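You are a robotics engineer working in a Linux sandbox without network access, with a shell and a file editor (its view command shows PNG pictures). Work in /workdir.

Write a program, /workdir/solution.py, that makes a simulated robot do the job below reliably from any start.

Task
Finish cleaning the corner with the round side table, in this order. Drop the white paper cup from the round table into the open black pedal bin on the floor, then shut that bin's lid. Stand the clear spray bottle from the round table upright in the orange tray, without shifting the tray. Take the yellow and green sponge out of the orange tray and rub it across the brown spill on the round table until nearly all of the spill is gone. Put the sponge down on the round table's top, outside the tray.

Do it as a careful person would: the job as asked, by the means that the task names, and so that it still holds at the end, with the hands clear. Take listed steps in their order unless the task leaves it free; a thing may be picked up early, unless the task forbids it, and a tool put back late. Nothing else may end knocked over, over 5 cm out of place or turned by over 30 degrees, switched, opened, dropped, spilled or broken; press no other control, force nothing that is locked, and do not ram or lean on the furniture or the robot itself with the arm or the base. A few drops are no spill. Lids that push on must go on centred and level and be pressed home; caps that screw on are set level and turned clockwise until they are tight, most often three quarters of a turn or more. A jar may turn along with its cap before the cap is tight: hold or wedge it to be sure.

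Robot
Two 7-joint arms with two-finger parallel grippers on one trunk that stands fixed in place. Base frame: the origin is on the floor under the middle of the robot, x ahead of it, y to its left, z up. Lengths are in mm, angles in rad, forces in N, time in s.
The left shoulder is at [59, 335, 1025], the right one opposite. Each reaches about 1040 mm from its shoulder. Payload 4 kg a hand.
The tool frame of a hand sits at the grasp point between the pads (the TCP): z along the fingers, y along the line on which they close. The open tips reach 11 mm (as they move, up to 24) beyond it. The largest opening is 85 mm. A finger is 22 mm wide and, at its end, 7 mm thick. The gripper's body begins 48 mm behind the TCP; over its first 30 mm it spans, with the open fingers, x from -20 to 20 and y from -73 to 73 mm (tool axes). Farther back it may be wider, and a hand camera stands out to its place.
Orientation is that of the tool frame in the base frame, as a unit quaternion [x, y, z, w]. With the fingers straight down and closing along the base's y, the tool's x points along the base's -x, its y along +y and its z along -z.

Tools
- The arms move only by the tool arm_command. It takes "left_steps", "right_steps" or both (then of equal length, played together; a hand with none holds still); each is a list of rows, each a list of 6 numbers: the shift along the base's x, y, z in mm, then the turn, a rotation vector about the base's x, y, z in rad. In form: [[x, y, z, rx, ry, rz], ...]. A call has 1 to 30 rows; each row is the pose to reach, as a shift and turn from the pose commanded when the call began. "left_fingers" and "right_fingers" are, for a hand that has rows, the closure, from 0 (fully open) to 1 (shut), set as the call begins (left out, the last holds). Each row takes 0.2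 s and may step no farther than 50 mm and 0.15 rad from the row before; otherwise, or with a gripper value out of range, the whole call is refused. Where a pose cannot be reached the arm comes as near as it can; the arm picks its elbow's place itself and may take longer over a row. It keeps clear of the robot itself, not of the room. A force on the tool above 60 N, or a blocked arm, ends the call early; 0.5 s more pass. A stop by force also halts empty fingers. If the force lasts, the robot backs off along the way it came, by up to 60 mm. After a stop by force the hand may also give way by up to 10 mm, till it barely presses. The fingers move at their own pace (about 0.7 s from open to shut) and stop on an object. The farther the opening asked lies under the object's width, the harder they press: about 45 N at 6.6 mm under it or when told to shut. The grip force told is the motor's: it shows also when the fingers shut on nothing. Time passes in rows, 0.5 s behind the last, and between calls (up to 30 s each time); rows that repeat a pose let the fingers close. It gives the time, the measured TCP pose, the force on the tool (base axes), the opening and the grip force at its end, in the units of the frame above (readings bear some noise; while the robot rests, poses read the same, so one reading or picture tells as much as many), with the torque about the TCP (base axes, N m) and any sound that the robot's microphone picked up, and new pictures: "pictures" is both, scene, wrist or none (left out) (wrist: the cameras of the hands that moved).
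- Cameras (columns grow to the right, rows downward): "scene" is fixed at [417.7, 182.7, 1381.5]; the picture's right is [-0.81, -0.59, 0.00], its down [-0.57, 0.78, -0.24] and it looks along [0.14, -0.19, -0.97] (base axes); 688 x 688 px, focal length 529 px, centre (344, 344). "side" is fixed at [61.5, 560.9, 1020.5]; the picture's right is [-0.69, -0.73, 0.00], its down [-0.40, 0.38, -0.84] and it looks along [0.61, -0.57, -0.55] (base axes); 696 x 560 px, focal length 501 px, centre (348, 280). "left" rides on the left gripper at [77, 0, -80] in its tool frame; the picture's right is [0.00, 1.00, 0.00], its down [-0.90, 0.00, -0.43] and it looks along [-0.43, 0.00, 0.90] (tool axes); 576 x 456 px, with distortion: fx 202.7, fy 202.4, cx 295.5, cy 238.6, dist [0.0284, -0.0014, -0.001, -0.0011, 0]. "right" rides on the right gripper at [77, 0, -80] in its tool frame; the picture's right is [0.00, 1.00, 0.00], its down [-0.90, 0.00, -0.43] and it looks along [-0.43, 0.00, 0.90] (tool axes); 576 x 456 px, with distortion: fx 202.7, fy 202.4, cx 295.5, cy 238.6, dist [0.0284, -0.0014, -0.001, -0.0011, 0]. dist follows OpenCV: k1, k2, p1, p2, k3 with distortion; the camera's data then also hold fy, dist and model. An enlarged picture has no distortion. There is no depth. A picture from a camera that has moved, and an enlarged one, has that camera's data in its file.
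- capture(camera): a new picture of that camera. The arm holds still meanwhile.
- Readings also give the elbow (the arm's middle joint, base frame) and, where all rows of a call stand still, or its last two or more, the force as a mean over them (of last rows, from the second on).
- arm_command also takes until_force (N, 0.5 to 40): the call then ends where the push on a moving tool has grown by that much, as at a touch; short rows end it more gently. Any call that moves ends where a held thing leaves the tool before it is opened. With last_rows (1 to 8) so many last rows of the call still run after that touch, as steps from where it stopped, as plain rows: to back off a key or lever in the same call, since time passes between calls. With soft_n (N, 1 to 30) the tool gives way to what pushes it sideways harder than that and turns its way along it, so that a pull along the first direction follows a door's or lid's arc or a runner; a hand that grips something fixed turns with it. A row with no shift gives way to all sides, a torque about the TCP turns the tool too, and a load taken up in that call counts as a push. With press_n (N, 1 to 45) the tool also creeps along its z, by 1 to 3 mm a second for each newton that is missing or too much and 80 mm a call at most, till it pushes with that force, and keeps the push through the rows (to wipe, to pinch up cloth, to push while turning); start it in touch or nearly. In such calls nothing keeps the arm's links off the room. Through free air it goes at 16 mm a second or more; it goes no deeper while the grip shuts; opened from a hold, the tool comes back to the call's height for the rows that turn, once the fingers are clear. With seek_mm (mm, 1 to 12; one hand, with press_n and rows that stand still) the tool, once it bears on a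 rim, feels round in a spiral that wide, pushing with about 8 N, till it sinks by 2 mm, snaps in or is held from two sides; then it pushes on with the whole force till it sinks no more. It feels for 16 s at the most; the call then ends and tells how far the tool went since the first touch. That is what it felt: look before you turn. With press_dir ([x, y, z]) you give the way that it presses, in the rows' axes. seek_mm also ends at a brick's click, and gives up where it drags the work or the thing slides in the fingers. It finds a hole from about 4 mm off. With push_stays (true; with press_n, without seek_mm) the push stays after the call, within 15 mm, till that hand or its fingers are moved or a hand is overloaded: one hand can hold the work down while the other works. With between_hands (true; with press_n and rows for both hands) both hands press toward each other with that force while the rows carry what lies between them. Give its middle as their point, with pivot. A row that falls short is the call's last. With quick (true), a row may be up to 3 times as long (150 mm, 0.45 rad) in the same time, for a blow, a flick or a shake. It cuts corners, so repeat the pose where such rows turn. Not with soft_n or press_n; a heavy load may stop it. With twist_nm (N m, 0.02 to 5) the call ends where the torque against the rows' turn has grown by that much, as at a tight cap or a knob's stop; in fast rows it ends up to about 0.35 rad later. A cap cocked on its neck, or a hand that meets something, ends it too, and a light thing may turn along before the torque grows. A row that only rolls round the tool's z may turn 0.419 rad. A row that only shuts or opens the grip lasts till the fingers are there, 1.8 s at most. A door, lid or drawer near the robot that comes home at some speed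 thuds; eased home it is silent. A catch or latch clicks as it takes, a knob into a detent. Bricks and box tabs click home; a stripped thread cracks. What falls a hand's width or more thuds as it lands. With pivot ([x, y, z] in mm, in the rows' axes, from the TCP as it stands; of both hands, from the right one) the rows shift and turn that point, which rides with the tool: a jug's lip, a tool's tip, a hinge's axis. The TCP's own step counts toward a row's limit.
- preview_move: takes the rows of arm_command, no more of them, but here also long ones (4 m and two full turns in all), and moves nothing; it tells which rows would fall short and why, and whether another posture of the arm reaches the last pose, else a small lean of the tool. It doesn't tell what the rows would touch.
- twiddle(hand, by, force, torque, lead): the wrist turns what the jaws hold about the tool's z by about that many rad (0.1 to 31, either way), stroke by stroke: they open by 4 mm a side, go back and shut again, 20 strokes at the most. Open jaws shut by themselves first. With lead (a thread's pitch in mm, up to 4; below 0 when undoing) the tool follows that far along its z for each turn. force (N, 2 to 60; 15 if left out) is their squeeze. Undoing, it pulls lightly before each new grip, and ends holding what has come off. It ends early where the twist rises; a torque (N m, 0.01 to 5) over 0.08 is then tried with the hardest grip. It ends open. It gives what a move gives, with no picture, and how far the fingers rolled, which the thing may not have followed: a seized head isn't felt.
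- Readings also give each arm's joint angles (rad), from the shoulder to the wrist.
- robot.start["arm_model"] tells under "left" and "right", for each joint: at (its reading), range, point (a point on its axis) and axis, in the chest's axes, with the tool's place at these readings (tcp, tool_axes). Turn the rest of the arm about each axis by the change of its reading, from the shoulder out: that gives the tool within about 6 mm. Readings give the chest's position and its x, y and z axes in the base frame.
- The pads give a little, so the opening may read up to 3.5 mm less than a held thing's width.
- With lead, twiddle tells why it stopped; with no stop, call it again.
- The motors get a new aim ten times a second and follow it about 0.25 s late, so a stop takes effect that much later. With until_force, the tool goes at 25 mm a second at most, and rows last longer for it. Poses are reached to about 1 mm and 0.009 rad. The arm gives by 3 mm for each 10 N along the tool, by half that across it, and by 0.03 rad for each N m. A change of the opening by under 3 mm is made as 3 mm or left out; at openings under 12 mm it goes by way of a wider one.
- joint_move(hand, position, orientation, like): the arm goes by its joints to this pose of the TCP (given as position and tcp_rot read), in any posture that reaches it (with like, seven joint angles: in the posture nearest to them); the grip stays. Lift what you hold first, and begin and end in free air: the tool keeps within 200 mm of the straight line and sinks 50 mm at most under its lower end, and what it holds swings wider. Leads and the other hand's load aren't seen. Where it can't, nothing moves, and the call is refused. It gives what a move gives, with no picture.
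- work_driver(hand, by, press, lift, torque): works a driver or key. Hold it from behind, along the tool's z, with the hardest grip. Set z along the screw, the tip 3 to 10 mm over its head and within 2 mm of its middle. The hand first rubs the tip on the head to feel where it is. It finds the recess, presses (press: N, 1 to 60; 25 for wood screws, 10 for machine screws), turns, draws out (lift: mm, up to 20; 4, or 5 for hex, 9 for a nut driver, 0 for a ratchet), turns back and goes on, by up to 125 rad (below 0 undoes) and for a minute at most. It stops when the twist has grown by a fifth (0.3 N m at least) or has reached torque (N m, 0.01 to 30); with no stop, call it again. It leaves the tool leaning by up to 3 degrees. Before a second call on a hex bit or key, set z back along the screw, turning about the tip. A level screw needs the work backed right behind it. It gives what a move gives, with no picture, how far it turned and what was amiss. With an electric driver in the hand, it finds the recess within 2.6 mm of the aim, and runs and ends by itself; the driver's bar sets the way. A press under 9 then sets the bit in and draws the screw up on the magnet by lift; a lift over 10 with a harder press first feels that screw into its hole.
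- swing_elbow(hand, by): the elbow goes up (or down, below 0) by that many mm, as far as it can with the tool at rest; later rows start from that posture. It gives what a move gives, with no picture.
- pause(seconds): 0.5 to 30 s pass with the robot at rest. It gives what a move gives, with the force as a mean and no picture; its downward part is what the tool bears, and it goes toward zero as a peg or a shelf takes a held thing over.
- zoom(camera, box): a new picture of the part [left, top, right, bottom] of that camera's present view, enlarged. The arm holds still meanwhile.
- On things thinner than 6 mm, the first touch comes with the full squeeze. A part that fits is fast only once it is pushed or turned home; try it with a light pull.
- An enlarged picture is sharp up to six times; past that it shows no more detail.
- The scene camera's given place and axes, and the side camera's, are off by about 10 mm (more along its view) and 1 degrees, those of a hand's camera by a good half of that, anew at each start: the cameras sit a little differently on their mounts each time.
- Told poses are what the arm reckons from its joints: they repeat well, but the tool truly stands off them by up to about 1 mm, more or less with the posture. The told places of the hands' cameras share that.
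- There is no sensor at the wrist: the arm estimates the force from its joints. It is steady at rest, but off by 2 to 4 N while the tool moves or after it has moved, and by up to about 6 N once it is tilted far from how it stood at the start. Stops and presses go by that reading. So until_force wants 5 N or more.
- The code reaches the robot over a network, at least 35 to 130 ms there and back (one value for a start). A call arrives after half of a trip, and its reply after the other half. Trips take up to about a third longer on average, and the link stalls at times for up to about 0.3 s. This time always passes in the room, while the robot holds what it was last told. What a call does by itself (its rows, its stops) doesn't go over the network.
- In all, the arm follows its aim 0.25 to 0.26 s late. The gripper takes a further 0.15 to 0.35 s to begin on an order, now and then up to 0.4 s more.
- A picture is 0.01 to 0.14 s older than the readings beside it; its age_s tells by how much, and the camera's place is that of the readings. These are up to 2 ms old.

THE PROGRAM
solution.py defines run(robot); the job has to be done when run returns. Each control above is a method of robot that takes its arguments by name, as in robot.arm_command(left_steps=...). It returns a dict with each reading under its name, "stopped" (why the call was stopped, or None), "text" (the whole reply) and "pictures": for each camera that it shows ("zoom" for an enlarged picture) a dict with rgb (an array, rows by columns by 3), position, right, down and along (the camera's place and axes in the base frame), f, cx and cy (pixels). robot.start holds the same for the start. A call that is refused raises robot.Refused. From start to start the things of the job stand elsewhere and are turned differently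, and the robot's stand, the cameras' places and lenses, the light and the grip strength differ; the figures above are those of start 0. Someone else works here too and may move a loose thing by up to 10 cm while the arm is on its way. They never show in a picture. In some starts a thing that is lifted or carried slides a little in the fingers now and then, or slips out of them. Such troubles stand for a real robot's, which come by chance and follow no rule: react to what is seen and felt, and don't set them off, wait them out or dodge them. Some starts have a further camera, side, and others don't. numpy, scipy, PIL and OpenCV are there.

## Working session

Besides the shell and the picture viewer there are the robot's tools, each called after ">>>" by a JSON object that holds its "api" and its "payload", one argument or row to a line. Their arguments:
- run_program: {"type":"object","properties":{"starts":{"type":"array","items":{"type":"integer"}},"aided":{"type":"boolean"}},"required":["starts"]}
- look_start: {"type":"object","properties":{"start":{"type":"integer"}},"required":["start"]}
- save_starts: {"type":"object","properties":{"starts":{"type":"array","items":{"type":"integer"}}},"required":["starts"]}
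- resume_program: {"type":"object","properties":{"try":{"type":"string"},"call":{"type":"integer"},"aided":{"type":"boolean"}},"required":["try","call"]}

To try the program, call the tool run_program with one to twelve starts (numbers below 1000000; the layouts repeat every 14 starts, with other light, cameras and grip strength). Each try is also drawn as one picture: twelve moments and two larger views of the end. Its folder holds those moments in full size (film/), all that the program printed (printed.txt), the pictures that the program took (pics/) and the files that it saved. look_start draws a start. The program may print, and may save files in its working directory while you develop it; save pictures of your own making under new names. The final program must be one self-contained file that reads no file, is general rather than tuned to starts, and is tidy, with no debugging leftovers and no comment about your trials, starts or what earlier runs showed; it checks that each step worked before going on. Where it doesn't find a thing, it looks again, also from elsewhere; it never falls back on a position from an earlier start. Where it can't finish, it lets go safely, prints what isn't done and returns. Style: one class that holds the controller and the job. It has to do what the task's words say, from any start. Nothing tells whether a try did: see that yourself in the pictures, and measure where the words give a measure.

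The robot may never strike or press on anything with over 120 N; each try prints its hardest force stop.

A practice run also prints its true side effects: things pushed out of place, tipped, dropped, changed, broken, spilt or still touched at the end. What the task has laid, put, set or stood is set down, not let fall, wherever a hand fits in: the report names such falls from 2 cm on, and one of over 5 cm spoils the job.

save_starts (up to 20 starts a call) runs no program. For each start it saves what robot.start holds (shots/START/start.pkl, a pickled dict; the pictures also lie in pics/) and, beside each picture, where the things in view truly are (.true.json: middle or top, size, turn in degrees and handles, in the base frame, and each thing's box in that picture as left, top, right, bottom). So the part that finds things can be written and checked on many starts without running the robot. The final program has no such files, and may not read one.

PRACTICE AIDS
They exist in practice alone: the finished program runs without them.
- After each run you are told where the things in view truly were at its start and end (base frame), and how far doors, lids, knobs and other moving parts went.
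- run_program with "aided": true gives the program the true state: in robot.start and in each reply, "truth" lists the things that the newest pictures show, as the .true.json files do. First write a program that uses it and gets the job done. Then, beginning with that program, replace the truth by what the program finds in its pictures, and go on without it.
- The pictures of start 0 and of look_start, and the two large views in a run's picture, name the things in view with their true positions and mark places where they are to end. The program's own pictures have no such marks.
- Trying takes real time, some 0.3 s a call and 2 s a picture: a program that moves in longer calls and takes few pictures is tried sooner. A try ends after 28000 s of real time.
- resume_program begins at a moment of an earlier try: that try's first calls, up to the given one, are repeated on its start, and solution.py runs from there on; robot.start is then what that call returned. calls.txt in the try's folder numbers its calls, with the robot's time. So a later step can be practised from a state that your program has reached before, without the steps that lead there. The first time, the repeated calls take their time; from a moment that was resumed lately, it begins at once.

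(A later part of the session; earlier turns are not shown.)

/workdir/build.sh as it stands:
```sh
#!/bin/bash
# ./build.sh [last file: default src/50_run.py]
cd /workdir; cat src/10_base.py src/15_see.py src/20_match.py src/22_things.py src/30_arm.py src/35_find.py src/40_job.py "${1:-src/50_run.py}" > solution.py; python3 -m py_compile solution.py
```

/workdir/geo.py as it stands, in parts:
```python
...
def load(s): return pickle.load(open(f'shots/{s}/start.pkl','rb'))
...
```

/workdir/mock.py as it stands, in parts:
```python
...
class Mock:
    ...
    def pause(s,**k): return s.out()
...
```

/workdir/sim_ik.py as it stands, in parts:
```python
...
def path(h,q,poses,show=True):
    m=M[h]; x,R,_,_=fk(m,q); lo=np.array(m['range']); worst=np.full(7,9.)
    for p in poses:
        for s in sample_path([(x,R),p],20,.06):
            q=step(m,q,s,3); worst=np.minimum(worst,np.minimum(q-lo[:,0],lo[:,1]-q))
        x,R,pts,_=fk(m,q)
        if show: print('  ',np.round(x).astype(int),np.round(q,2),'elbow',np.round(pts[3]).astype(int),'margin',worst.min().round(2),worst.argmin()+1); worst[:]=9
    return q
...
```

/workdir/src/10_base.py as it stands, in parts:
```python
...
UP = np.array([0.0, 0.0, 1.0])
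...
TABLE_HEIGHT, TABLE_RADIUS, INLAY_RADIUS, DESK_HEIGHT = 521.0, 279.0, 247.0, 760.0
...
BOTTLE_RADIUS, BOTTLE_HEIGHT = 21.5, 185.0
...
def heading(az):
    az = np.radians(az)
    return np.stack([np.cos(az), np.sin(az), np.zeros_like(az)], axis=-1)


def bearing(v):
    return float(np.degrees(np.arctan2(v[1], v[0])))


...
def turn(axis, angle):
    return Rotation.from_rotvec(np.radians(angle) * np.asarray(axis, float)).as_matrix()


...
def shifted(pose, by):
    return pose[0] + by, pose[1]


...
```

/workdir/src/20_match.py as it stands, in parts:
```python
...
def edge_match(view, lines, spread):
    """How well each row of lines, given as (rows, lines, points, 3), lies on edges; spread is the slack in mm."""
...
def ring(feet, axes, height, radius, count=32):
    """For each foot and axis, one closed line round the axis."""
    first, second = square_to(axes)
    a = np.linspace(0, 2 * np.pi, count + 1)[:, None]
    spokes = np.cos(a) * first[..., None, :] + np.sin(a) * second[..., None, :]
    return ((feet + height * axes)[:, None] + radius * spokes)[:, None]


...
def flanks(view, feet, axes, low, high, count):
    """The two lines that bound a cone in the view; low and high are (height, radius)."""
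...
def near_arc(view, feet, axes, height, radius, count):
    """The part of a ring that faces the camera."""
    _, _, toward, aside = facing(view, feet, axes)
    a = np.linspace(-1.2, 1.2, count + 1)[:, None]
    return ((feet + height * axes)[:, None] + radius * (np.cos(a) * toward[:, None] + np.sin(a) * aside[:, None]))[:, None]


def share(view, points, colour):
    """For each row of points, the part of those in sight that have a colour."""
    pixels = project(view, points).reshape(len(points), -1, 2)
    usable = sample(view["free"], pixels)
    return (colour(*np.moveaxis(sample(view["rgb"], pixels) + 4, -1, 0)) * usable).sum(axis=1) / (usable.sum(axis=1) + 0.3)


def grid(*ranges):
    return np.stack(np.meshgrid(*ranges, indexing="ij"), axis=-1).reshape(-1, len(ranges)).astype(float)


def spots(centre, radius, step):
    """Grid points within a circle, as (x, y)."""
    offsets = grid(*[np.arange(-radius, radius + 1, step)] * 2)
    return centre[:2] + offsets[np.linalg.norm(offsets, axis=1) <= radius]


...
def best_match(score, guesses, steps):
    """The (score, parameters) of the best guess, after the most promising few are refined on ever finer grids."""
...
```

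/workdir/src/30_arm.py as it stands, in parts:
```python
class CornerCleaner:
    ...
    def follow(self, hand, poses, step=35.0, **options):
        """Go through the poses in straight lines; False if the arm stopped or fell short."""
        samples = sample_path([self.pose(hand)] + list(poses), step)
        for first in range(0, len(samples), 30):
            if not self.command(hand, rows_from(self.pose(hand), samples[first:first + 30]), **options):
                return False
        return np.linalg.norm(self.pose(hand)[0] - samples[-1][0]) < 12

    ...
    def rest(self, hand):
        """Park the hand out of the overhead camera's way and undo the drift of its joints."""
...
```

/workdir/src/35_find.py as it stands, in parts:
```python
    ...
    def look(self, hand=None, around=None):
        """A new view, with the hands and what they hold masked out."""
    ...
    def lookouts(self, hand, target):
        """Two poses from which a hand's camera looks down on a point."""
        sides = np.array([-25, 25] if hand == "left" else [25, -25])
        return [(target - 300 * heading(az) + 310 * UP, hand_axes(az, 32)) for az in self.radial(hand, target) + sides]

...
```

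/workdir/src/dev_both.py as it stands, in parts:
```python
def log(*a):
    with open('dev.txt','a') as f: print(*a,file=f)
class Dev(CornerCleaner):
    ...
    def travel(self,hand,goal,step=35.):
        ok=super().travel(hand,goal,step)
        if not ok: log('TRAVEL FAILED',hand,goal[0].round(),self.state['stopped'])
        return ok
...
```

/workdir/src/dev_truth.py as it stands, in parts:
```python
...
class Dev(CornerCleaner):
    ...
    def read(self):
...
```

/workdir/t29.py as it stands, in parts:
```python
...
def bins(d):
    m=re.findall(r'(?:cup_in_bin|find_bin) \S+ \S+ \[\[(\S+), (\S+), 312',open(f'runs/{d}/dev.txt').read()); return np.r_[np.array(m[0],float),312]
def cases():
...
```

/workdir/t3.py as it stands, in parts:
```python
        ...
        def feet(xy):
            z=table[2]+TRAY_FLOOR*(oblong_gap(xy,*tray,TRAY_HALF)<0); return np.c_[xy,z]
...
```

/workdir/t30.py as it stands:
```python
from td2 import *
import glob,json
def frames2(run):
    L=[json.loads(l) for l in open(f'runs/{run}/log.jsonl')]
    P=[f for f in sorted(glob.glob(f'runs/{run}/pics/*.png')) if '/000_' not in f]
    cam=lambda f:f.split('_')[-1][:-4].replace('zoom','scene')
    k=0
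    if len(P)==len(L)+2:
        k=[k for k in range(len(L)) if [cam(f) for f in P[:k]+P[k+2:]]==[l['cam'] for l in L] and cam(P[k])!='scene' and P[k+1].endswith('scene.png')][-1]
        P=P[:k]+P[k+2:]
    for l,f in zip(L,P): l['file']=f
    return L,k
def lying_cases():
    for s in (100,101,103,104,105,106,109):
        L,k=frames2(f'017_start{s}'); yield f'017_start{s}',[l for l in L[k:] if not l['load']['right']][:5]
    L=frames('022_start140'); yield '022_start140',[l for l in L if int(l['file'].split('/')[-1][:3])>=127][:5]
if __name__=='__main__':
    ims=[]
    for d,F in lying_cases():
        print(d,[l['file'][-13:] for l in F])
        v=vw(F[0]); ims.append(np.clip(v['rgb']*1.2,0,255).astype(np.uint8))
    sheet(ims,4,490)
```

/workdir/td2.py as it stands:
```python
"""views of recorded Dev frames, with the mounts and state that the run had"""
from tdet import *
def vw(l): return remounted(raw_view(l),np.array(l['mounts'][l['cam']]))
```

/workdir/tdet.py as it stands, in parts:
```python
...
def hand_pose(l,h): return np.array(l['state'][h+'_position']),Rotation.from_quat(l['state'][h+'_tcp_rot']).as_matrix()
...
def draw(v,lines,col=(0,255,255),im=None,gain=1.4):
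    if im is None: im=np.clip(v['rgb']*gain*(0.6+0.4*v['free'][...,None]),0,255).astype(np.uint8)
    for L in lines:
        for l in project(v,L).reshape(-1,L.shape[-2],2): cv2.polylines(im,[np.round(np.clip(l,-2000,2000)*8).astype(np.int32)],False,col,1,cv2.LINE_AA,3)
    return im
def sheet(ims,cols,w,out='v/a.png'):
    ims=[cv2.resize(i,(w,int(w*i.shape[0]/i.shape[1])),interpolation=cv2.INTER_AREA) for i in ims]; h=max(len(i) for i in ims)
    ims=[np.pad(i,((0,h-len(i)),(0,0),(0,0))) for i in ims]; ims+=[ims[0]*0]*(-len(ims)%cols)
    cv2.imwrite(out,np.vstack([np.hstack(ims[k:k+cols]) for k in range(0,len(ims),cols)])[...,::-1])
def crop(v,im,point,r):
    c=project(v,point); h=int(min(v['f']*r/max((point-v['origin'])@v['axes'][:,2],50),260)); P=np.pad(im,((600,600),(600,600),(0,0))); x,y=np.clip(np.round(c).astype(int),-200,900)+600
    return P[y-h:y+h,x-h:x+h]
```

View /workdir/v/a.png

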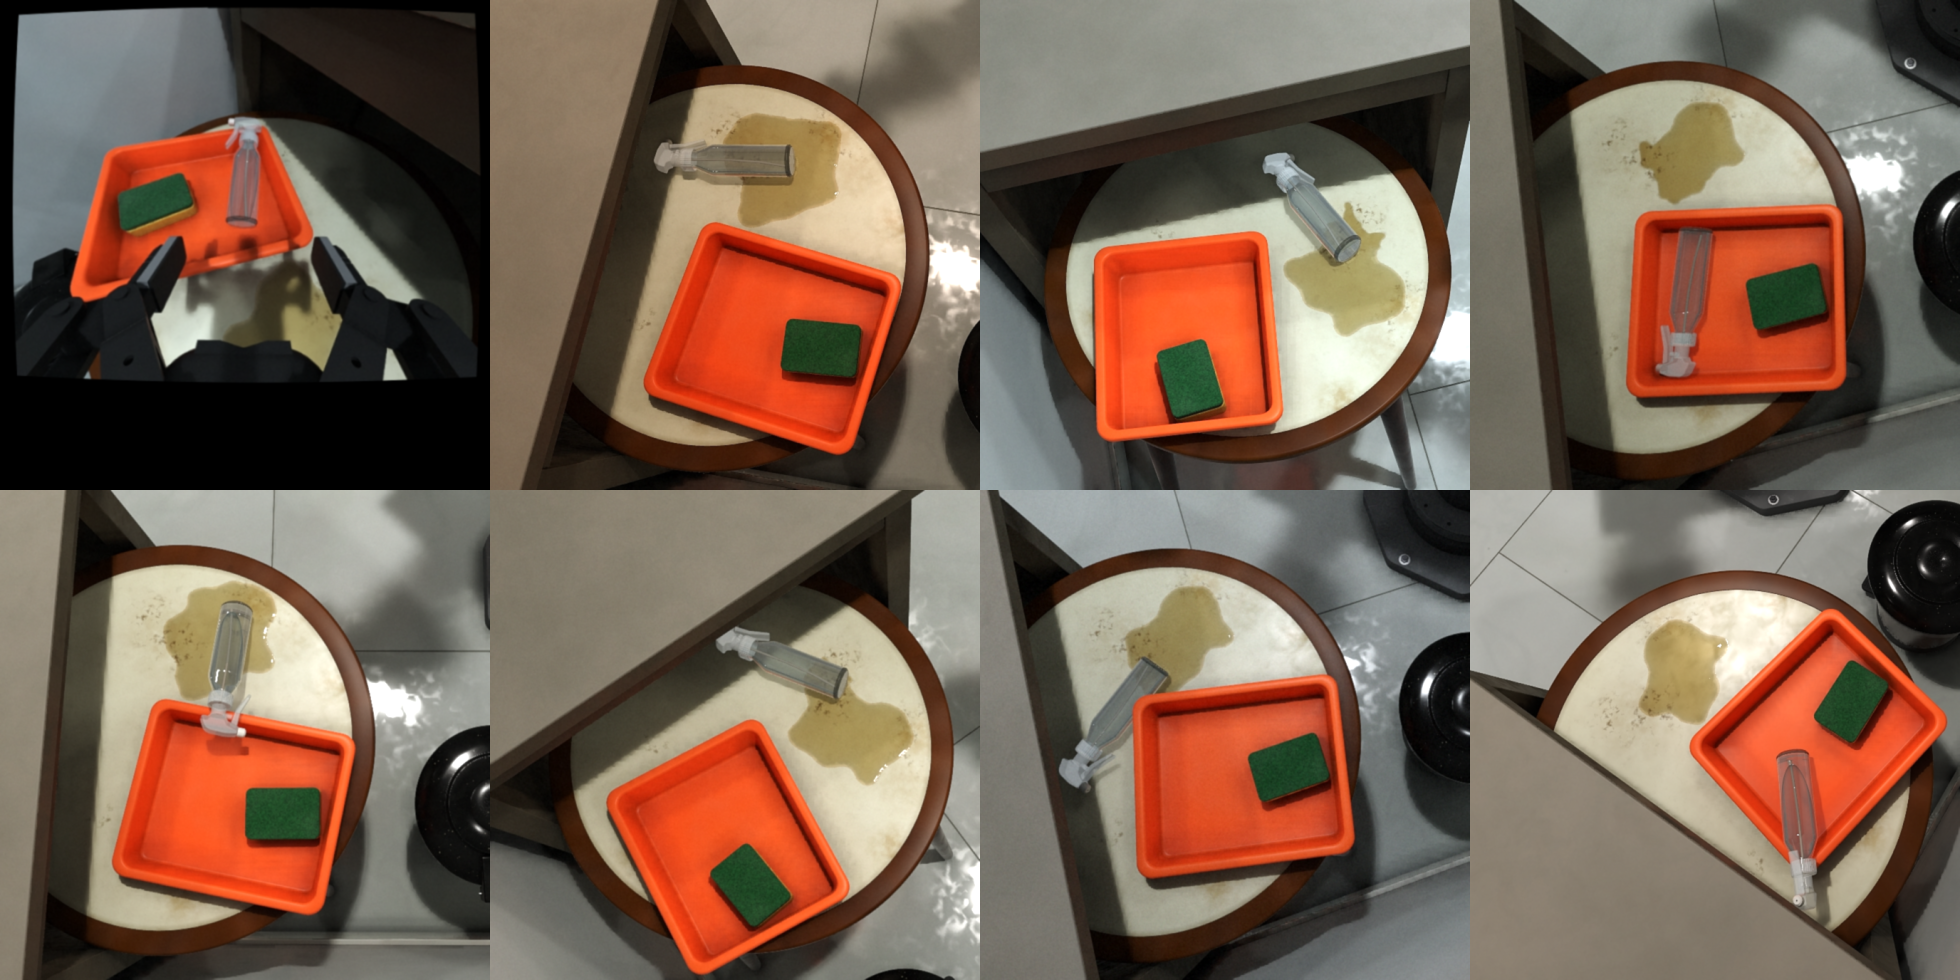

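```bash
cd /workdir && python3 -c "import scipy;print(scipy.__version__)"; cat > t31.py <<'E'
from t30 import *
import re,sys
def table_of(d):
    m=re.findall(r'find_table \S+ True \[(\S+), (\S+),',open(f'runs/{d}/dev.txt').read()); return np.r_[np.array(m[-1],float),521]
def lying(g):
    rise=np.radians(g[:,3:]); axes=np.cos(rise)*heading(g[:,2])+np.sin(rise)*UP
    mid=np.c_[g[:,:2],522+BOTTLE_RADIUS+abs(np.sin(rise[:,0]))*85]
    return mid-85*axes,axes
def parts(view,feet,axes):
    r=BOTTLE_RADIUS
    return [(0.3, flanks(view, feet, axes, (4,r),(108,r), 8)), (0.15, flanks(view, feet, axes, (110,r-.5),(130,12.5), 2)),(0.15, ring(feet, axes, 1, r - 1, 12)),
             (0.1, flanks(view, feet, axes, (131, 15), (147, 15), 2)),(0.1, near_arc(view, feet, axes, 131, 15, 4))]
def match(view,feet,axes,spread):
    r=BOTTLE_RADIUS
    edges=sum(w*edge_match(view,l,spread) for w,l in parts(view,feet,axes))
    running_on = edge_match(view, flanks(view, feet, axes, (-70, r), (-25, r), 2), spread)
    head = feet[:, None] + np.arange(135.0, 175, 9)[:, None] * axes[..., None, :]
    return edges - 0.1 * np.maximum(running_on, 0) + 0.2 * share(view, head, is_pale)
def search(v,table):
    S=spots(table,TABLE_RADIUS-20,9); G=np.array([np.r_[s,az,0] for s in S for az in range(0,360,10)])
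    return best_match(lambda g,s:match(v,*lying(g),s),G,(9,9,10,10))
if __name__=='__main__':
    ims=[]
    for d,F in lying_cases():
        table=table_of(d)
        for l in F:
            v=vw(l); t=time.time(); val,g=search(v,table)
            print(d,l['file'][-13:],round(val,2),g.round(1),round(time.time()-t,1))
            fa=lying(g[None]); im=draw(v,[x for _,x in parts(v,*fa)]); im=crop(v,im,fa[0][0]+85*fa[1][0],130).copy(); im=cv2.resize(im,(240,240)); cv2.putText(im,f'{d[9:]} {l["cam"][0]} {val:.2f}',(3,18),0,.6,(255,255,0),2); ims.append(im)
    sheet(ims,10,200)
E
python3 t31.py
```

```text
1.16.1
017_start100 116_right.png 0.82 [890.5 -63.7  14.1   9.9] 1.0
017_start100 /119_zoom.png 0.86 [895.  -67.3  11.5   5.9] 1.0
017_start100 /122_left.png 0.87 [888.3 -64.7  14.   12. ] 0.9
017_start100 /126_left.png 0.84 [892.3 -62.9  14.5   8.5] 1.0
017_start100 131_right.png 0.81 [895.4 -59.7  15.1   6. ] 1.0
017_start101 /106_zoom.png 0.82 [ 769.2 -223.   320.9   -5.1] 1.0
017_start101 /109_left.png 0.75 [ 7.670e+02 -2.241e+02  3.230e+02 -1.000e-01] 1.0
017_start101 /112_left.png 0.75 [ 766.9 -225.4  324.4   -3.1] 1.0
017_start101 118_right.png 0.79 [ 766.9 -226.3  325.4   -3. ] 1.0
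017_start101 122_right.png 0.72 [ 754.  -213.3  323.5  -14.1] 0.9
017_start103 /106_zoom.png 0.8 [ 734.1 -311.4  337.    -1.5] 1.0
017_start103 /110_left.png 0.7 [ 737.3 -309.6  333.    -5.6] 0.9
017_start103 /113_left.png 0.68 [ 748.  -319.2  337.9    3. ] 0.9
017_start103 119_right.png 0.67 [ 889.8 -178.6  220.     8. ] 0.9
017_start103 122_right.png 0.64 [ 748.1 -316.8  331.9   -4.5] 0.9
017_start104 /108_zoom.png 0.88 [796.8 -60.2  27.9  -1.6] 1.0
017_start104 /111_left.png 0.83 [796.8 -62.1  27.5   1.5] 0.9
017_start104 /114_left.png 0.78 [796.8 -60.8  28.6  -2.6] 0.9
017_start104 121_right.png 0.67 [801.4 -56.7  28.    0. ] 1.0
017_start104 125_right.png 0.74 [797.8 -61.6  29.    0. ] 1.0
017_start105 /111_zoom.png 0.69 [ 682.3 -253.6   37.5    1. ] 1.1
017_start105 /114_left.png 0.57 [ 677.9 -262.7   32.    -2. ] 1.0
017_start105 /117_left.png 0.59 [ 686.  -246.1   38.4    8.9] 1.0
017_start105 123_right.png 0.71 [ 685.6 -245.5   42.5    9.4] 1.0
017_start105 126_right.png 0.65 [ 685.5 -249.2   32.5   -7.1] 1.0
017_start106 /106_zoom.png 0.82 [ 815.5 -249.3  348.6    3.6] 1.0
017_start106 /109_left.png 0.69 [ 820.4 -254.3  343.5   -1.1] 1.0
017_start106 /112_left.png 0.72 [ 815.1 -249.8  345.4    2.5] 0.9
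017_start106 118_right.png 0.65 [ 911.9 -220.1  220.    -1. ] 0.9
017_start106 121_right.png 0.67 [ 824.2 -252.   346.9    5. ] 0.9
017_start109 /105_zoom.png 0.76 [ 7.754e+02 -2.569e+02  3.515e+02  5.000e-01] 1.1
017_start109 /109_left.png 0.71 [900.9 -35.  134.5  14.1] 1.0
017_start109 /112_left.png 0.75 [ 7.727e+02 -2.591e+02  3.500e+02 -5.000e-01] 1.0
017_start109 118_right.png 0.69 [ 904.2 -163.8   40.5   -4.5] 1.0
017_start109 121_right.png 0.69 [ 770.1 -257.3  349.4   -2.6] 1.0
022_start140 /127_zoom.png 0.82 [900.5 -82.5 356.    5.4] 1.1
022_start140 /131_left.png 0.72 [909.8 -89.2  -9.   -4.5] 1.0
022_start140 /134_left.png 0.74 [906.2 -78.3  -2.5   5.1] 0.9
022_start140 140_right.png 0.72 [913.1 -69.8   8.   -6. ] 1.0
022_start140 143_right.png 0.76 [903.6 -82.   -3.   15.9] 1.0
```

View /workdir/v/a.png

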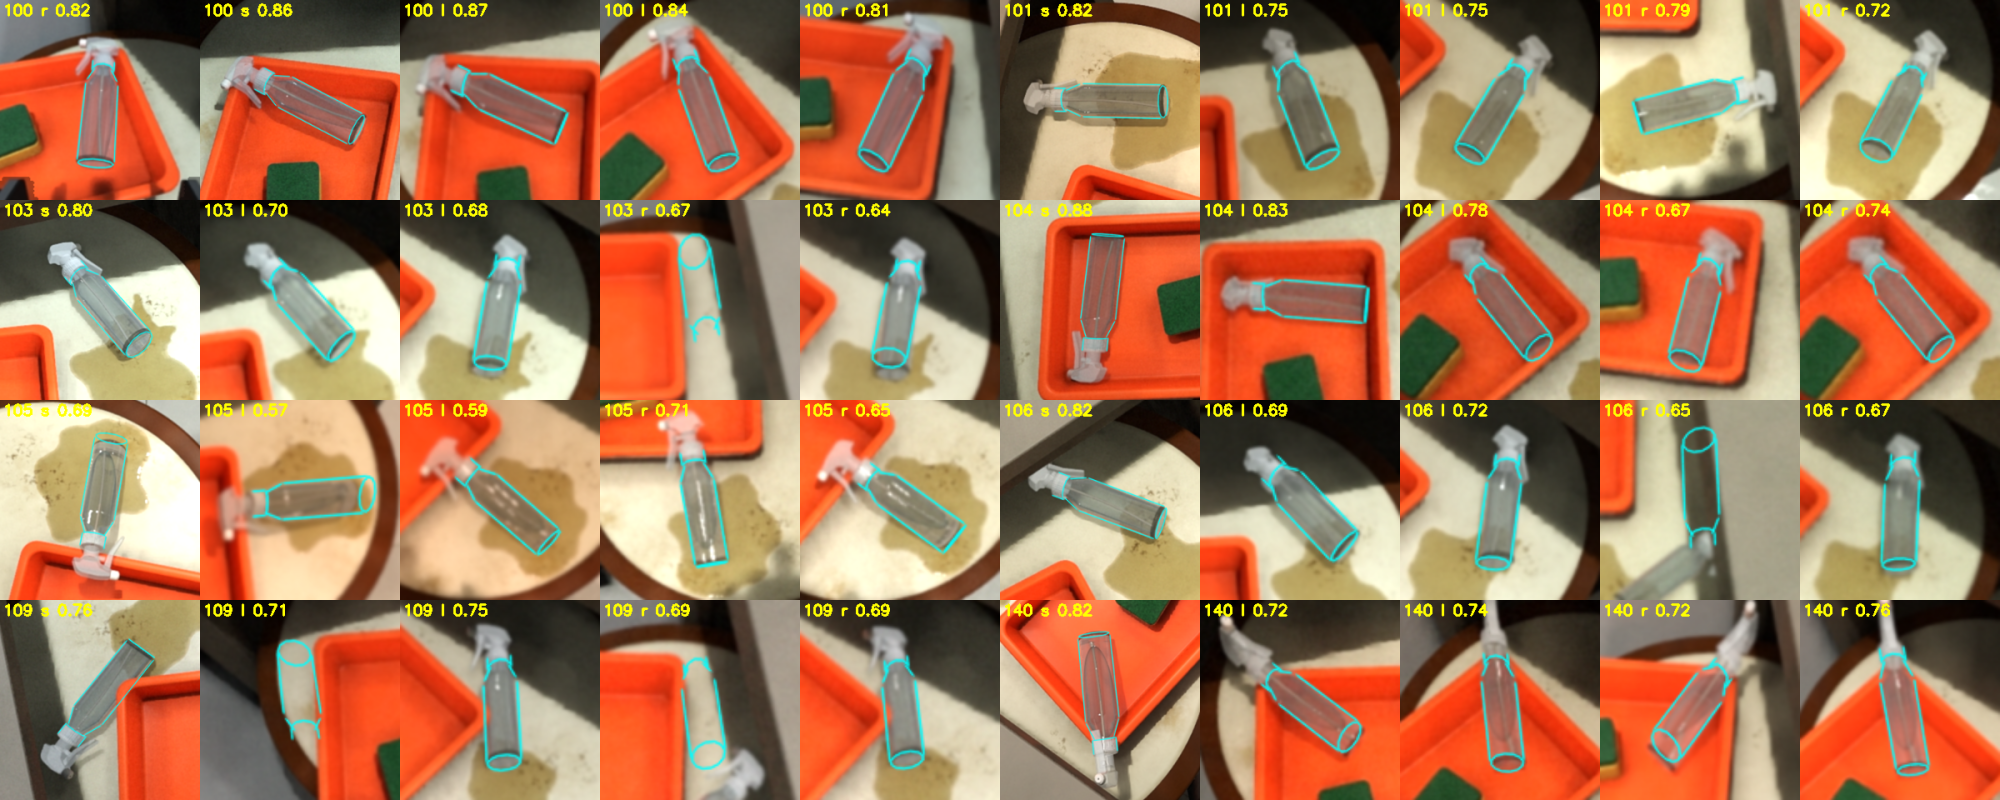

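>>> {"api": "save_starts", "payload": {
  "starts": [140]
}}

```text
shots/140: start.pkl, pics/000_scene.true.json, pics/000_right.true.json, pics/000_left.true.json, pics/000_side.true.json
```

```bash
cd /workdir && cat > src/dev_resume.py <<'E'

def restored(robot, run, cls, picture):
    """practice only: a controller with what the given try knew at one of its pictures"""
    import pickle, json, re, glob, os
    start = run.split('start')[1]
    first = pickle.load(open(f'/workdir/shots/{start}/start.pkl', 'rb'))
    now = robot.start
    class R:
        start = first
        Refused = robot.Refused
        def __getattr__(self, n): return getattr(robot, n)
    c = cls(R()); c.state = robot.pause(seconds=0.5)
    L = [json.loads(l) for l in open(f'/workdir/runs/{run}/log.jsonl')]
    P = [int(os.path.basename(f)[:3]) for f in sorted(glob.glob(f'/workdir/runs/{run}/pics/*.png')) if '/000_' not in f]
    l = L[P.index(picture)]
    c.mounts = {k: np.array(v) for k, v in l['mounts'].items()}
    c.load = {h: None if v is None else np.array(v) for h, v in l['load'].items()}
    return c
E
cat > src/exp_held.py <<'E'

def run(robot):
    c=restored(robot,'022_start140',Dev,120)
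    c.table=np.array([815.,-160,521]); c.tray=(np.array([800.1,-35,521]),-56.8); c.bin=(np.array([537.8,224.9,312]),47.5,0.)
    away=heading(-45); c.desk=(np.r_[c.table[:2],760]+46*away,away)
    for up in (0,30):
        c.follow('right',[shifted(c.pose('right'),up*UP+0.01)])
        c.look('right'); c.look(None,c.table)
        for pose in c.lookouts('left',c.table):
            if c.travel('left',pose): c.look('left')
        c.rest('left')
E
cat src/dev_log.py src/dev_resume.py src/exp_held.py > src/dev_both.py; ./build.sh src/dev_both.py
```

```text
(no output)
```

>>> {"api": "resume_program", "payload": {
  "try": "022_start140",
  "call": 99
}}

```text
start 140: the program ran to its end; ended at 189 s after 65 calls; force stops 0; side effects: spray is still touched; spray trigger is still touched; picture: runs/024_start140/film.png
truly, at the start (base frame, mm): used paper cup middle [580.0, -124.0, 556.0], turned -56.0 degrees; inner pail middle [536.0, 225.0, 173.0], turned -42.0 degrees; floor bin lid middle [653.0, 355.0, 427.0], turned to 98.0 degrees (shut 0.0, open 98.0); spray bottle middle [672.0, -332.0, 593.0], turned -45.0 degrees; orange tray top [800.0, -36.0, 524.0], turned -57.0 degrees; sponge middle [767.0, 14.0, 540.0]; round side table top [675.0, -220.0, 521.0], turned -45.0 degrees; clear spray bottle trigger middle [653.0, -313.0, 672.0], turned to -0.0 degrees (shut 0.0, open 20.0); spray head middle [666.0, -326.0, 618.0], turned -45.0 degrees; plastic tray middle [800.0, -36.0, 543.0], turned -57.0 degrees
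truly, at the end (base frame, mm): used paper cup middle [523.0, 202.0, 79.0], turned -78.0 degrees; inner pail middle [536.0, 225.0, 173.0], turned -42.0 degrees; floor bin lid middle [549.0, 240.0, 331.0], turned to -0.0 degrees (shut 0.0, open 98.0); spray bottle middle [869.0, -68.0, 630.0], turned -31.0 degrees; orange tray top [800.0, -36.0, 524.0], turned -57.0 degrees; sponge middle [767.0, 14.0, 540.0]; round side table top [675.0, -220.0, 521.0], turned -45.0 degrees; clear spray bottle trigger middle [881.0, -58.0, 711.0], turned to -0.0 degrees (shut 0.0, open 20.0); spray head middle [872.0, -65.0, 656.0], turned -31.0 degrees; plastic tray middle [800.0, -36.0, 543.0], turned -57.0 degrees; round side table middle [813.0, -167.0, 261.0], turned -45.0 degrees
truly, parts that move: floor bin lid turns from 0 (shut) to 98 (open) degrees: 98 at the start, -0 to 98 on the way, -0 at the end; clear spray bottle trigger turns from 0 (shut) to 20 (open) degrees: -0 at the start, -0 to -0 on the way, -0 at the end; floor bin pail handle turns from 0 (shut) to 180 (open) degrees: -0 at the start, -0 to -0 on the way, -0 at the end; floor bin pedal turns from 0 (shut) to 10 (open) degrees: -0 at the start, -0 to -0 on the way, -0 at the end
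```

```bash
cd /workdir && ls runs/024_start140/pics | tr '\n' ' '; cat > t32.py <<'E'
from t31 import *
def rod(g,half=85):
    axes=g[:,3:]/np.linalg.norm(g[:,3:],axis=1,keepdims=True); return g[:,:3]-half*axes,axes
L=[json.loads(l) for l in open('runs/024_start140/log.jsonl')]
P=sorted(glob.glob('runs/024_start140/pics/*.png'))[-len(L):]
for l,f in zip(L,P): l['file']=f; l['load']={}
ims=[]
for F in (L[:4],L[4:]):
    V=[vw(l) for l in F]; p,A=hand_pose(F[0],'right')
    for sel in ([0],[0,1],[0,1,2,3]):
        views=[V[k] for k in sel]; t=time.time()
        G=np.array([np.r_[p+f*heading(bearing(A[:,2]))+(85-h)*ax,80*ax] for f in(-8,0,8,16) for h in range(72,137,8) for a in range(-6,7) for b in range(-6,7) for ax in [np.array([a/8,b/8,1])/np.linalg.norm([a/8,b/8,1])]])
        val,g=best_match(lambda g,s:np.mean([match(v,*rod(g),s) for v in views],axis=0),G,(8,)*6)
        f,a=rod(g[None]); print(sel,round(val,2),(f+72*a).round(),a.round(2),np.degrees(np.arccos(a[0,2])).round(),round(time.time()-t,1))
        if len(sel)>1:
          for v in V:
            im=draw(v,[x for _,x in parts(v,f,a)]); ims.append(cv2.resize(crop(v,im,f[0]+85*a[0],130),(240,240)))
sheet(ims,8,240)
E
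python3 t32.py
```

```text
121_right.json 121_right.png 124_right.json 124_right.png 125_zoom.json 125_zoom.png 128_left.json 128_left.png 157_right.json 157_right.png 158_zoom.json 158_zoom.png 161_left.json 161_left.png [0] 0.63 [[888. -66. 591.]] [[-0.35 -0.12  0.93]] 22.0 0.5
[0, 1] 0.61 [[878. -70. 602.]] [[ 0.27 -0.03  0.96]] 16.0 0.9
[0, 1, 2, 3] 0.51 [[873. -69. 602.]] [[ 0.3  -0.01  0.95]] 18.0 1.5
[0] 0.69 [[881. -69. 645.]] [[0.19 0.01 0.98]] 11.0 0.5
[0, 1] 0.61 [[870. -69. 632.]] [[ 0.41 -0.    0.91]] 24.0 0.8Traceback (most recent call last):
  File "/workdir/t32.py", line 11, in <module>
    views=[V[k] for k in sel]; t=time.time()
           ~^^^
IndexError: list index out of range
```

View /workdir/v/a.png

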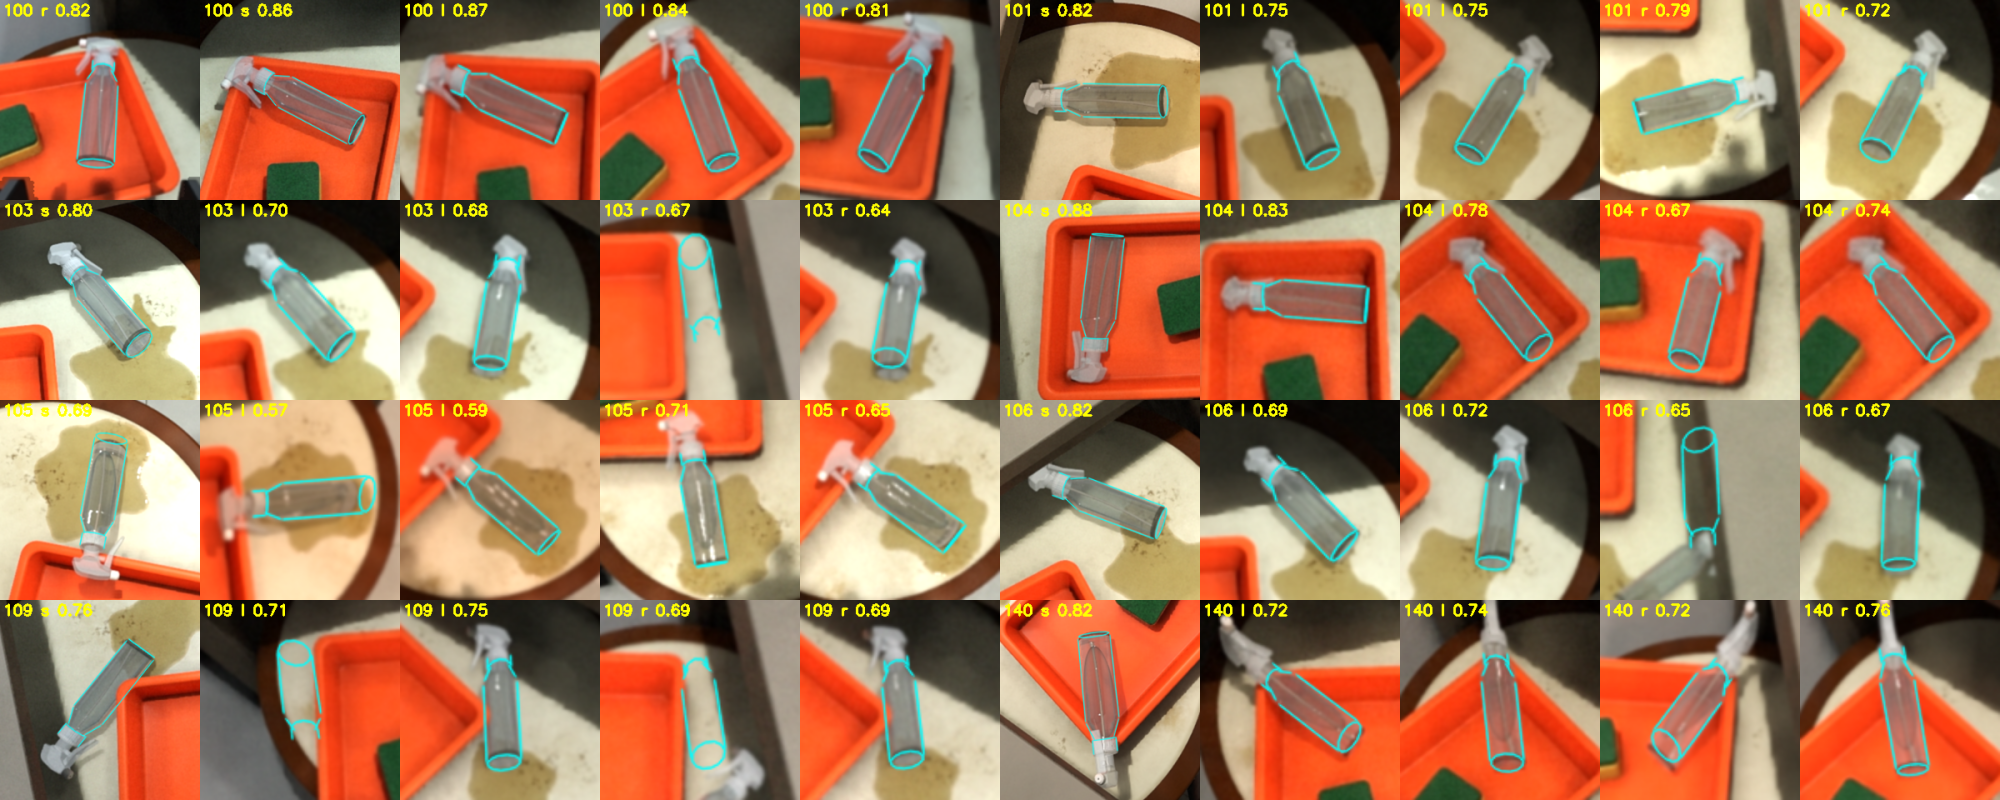

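```bash
cd /workdir && sed -i 's/(L\[:4\],L\[4:\])/(L[:3],L[3:])/; s/\[0,1,2,3\])/[0,1,2])/; s/sheet(ims,8,240)/sheet(ims,6,320)/; s/(240,240)/(320,320)/' t32.py; python3 t32.py; cut -c1-200 runs/024_start140/dev.txt
```

```text
[0] 0.63 [[888. -66. 591.]] [[-0.35 -0.12  0.93]] 22.0 0.4
[0, 1] 0.61 [[878. -70. 602.]] [[ 0.27 -0.03  0.96]] 16.0 0.9
[0, 1, 2] 0.54 [[878. -69. 600.]] [[ 0.27 -0.03  0.96]] 16.0 1.2
[0] 0.71 [[893. -66. 614.]] [[-0.35 -0.11  0.93]] 22.0 0.5
[0, 1] 0.61 [[881. -71. 632.]] [[ 0.25 -0.01  0.97]] 14.0 0.9
[0, 1, 2] 0.56 [[879. -70. 633.]] [[ 0.27 -0.02  0.96]] 16.0 1.2
r 170.8 1 <module>/_run_code/_run_module_as_main [877 -70 646] [0.28, 1.54, -0.04, 1.1, 0.02, -0.7, 0.02] F [2.2, 1.1, 0.4] w 39.9 22.0 
l 174.3 12 travel/travel/<module> [658  95 830] [-0.2, 0.92, -0.67, 1.55, 0.26, 0.41, 0.65] F [0.8, 1.6, -0.3] w 85.0 0.0 
TRAVEL FAILED left [ 518. -117.  831.] None
l 179.3 12 travel/travel/rest [370 400 841] [-0.35, 0.38, -0.16, 2.22, 0.11, 0.55, 0.11] F [2.2, 1.2, 0.7] w 85.0 0.0 
r 180.8 1 <module>/_run_code/_run_module_as_main [878 -70 677] [0.28, 1.47, -0.04, 1.16, 0.02, -0.68, 0.03] F [1.9, 0.4, -0.7] w 39.9 22.1 
l 184.7 12 travel/travel/<module> [657  95 830] [-0.19, 0.92, -0.66, 1.56, 0.24, 0.41, 0.66] F [1.4, 0.8, -1.0] w 85.0 0.0 
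TRAVEL FAILED left [ 518. -117.  831.] None
l 189.1 12 travel/travel/rest [370 400 840] [-0.34, 0.37, -0.14, 2.22, 0.11, 0.55, 0.12] F [0.4, -1.5, -0.8] w 85.0 0.1 
```

View /workdir/v/a.png

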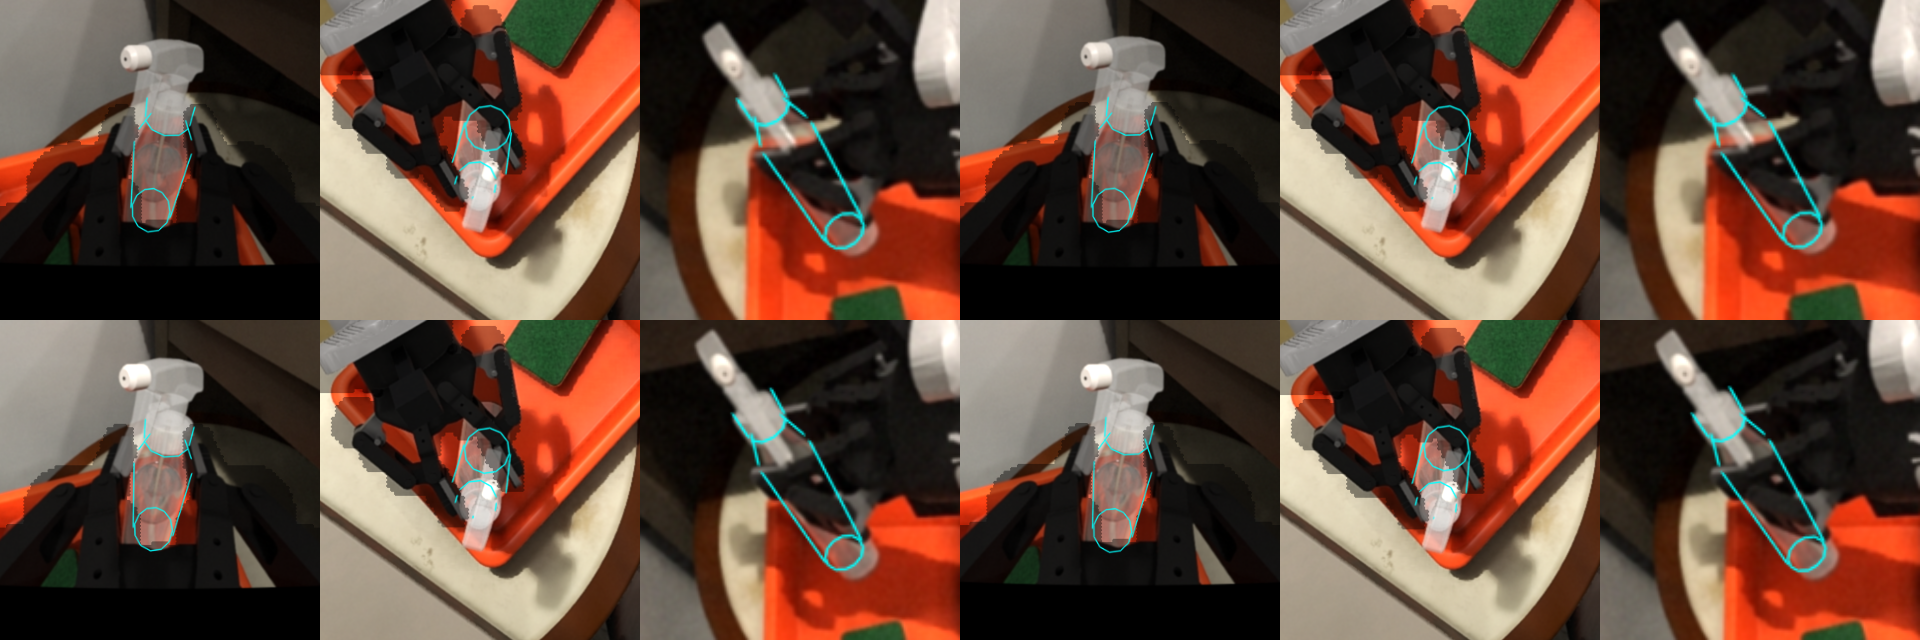

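```bash
cd /workdir && cat > t33.py <<'E'
from t31 import *
def rod(g,half=85):
    axes=g[:,3:]/np.linalg.norm(g[:,3:],axis=1,keepdims=True); return g[:,:3]-half*axes,axes
L=[json.loads(l) for l in open('runs/024_start140/log.jsonl')]
P=sorted(glob.glob('runs/024_start140/pics/*.png'))[-len(L):]
for l,f in zip(L,P): l['file']=f; l['load']={}
ims=[]
for F in (L[:3],L[3:]):
    V=[vw(l) for l in F]; p,A=hand_pose(F[0],'right')
    for pitch in (8,12,16,20,24,28,32):
        def fa(g):
            ax=turn(heading(90),pitch)@UP+g[:,3:4]/80*heading(90); ax/=np.linalg.norm(ax,axis=1,keepdims=True); return p+g[:,:3]-120*ax,ax
        val,g=best_match(lambda g,s:np.mean([match(v,*fa(g),s) for v in V],axis=0),grid(range(-4,30,4),range(-8,12,4),range(-16,17,4),[-8,0,8]),(4,)*4)
        f,a=fa(g[None]); print(pitch,round(val,2),[round(match(v,f,a,.5)[0],2) for v in V],(f+72*a).round())
        if pitch==24:
          for v in V:
            im=draw(v,[x for _,x in parts(v,f,a)]); ims.append(cv2.resize(crop(v,im,f[0]+85*a[0],110),(600,600)))
sheet(ims,3,600)
E
python3 t33.py
```

```text
8 0.47 [np.float64(0.5), np.float64(0.62), np.float64(0.3)] [[886. -71. 602.]]
12 0.5 [np.float64(0.56), np.float64(0.59), np.float64(0.35)] [[882. -71. 601.]]
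16 0.54 [np.float64(0.61), np.float64(0.59), np.float64(0.42)] [[878. -69. 601.]]
20 0.52 [np.float64(0.62), np.float64(0.51), np.float64(0.43)] [[873. -70. 601.]]
24 0.52 [np.float64(0.51), np.float64(0.56), np.float64(0.48)] [[868. -69. 593.]]
28 0.52 [np.float64(0.57), np.float64(0.52), np.float64(0.48)] [[870. -68. 597.]]
32 0.5 [np.float64(0.58), np.float64(0.49), np.float64(0.44)] [[866. -67. 598.]]
8 0.49 [np.float64(0.47), np.float64(0.61), np.float64(0.39)] [[888. -71. 631.]]
12 0.53 [np.float64(0.45), np.float64(0.67), np.float64(0.47)] [[881. -70. 635.]]
16 0.56 [np.float64(0.61), np.float64(0.6), np.float64(0.47)] [[879. -70. 633.]]
20 0.54 [np.float64(0.61), np.float64(0.52), np.float64(0.5)] [[873. -69. 631.]]
24 0.57 [np.float64(0.57), np.float64(0.5), np.float64(0.64)] [[872. -69. 631.]]
28 0.54 [np.float64(0.56), np.float64(0.44), np.float64(0.63)] [[867. -68. 634.]]
32 0.51 [np.float64(0.54), np.float64(0.45), np.float64(0.53)] [[868. -68. 631.]]
```

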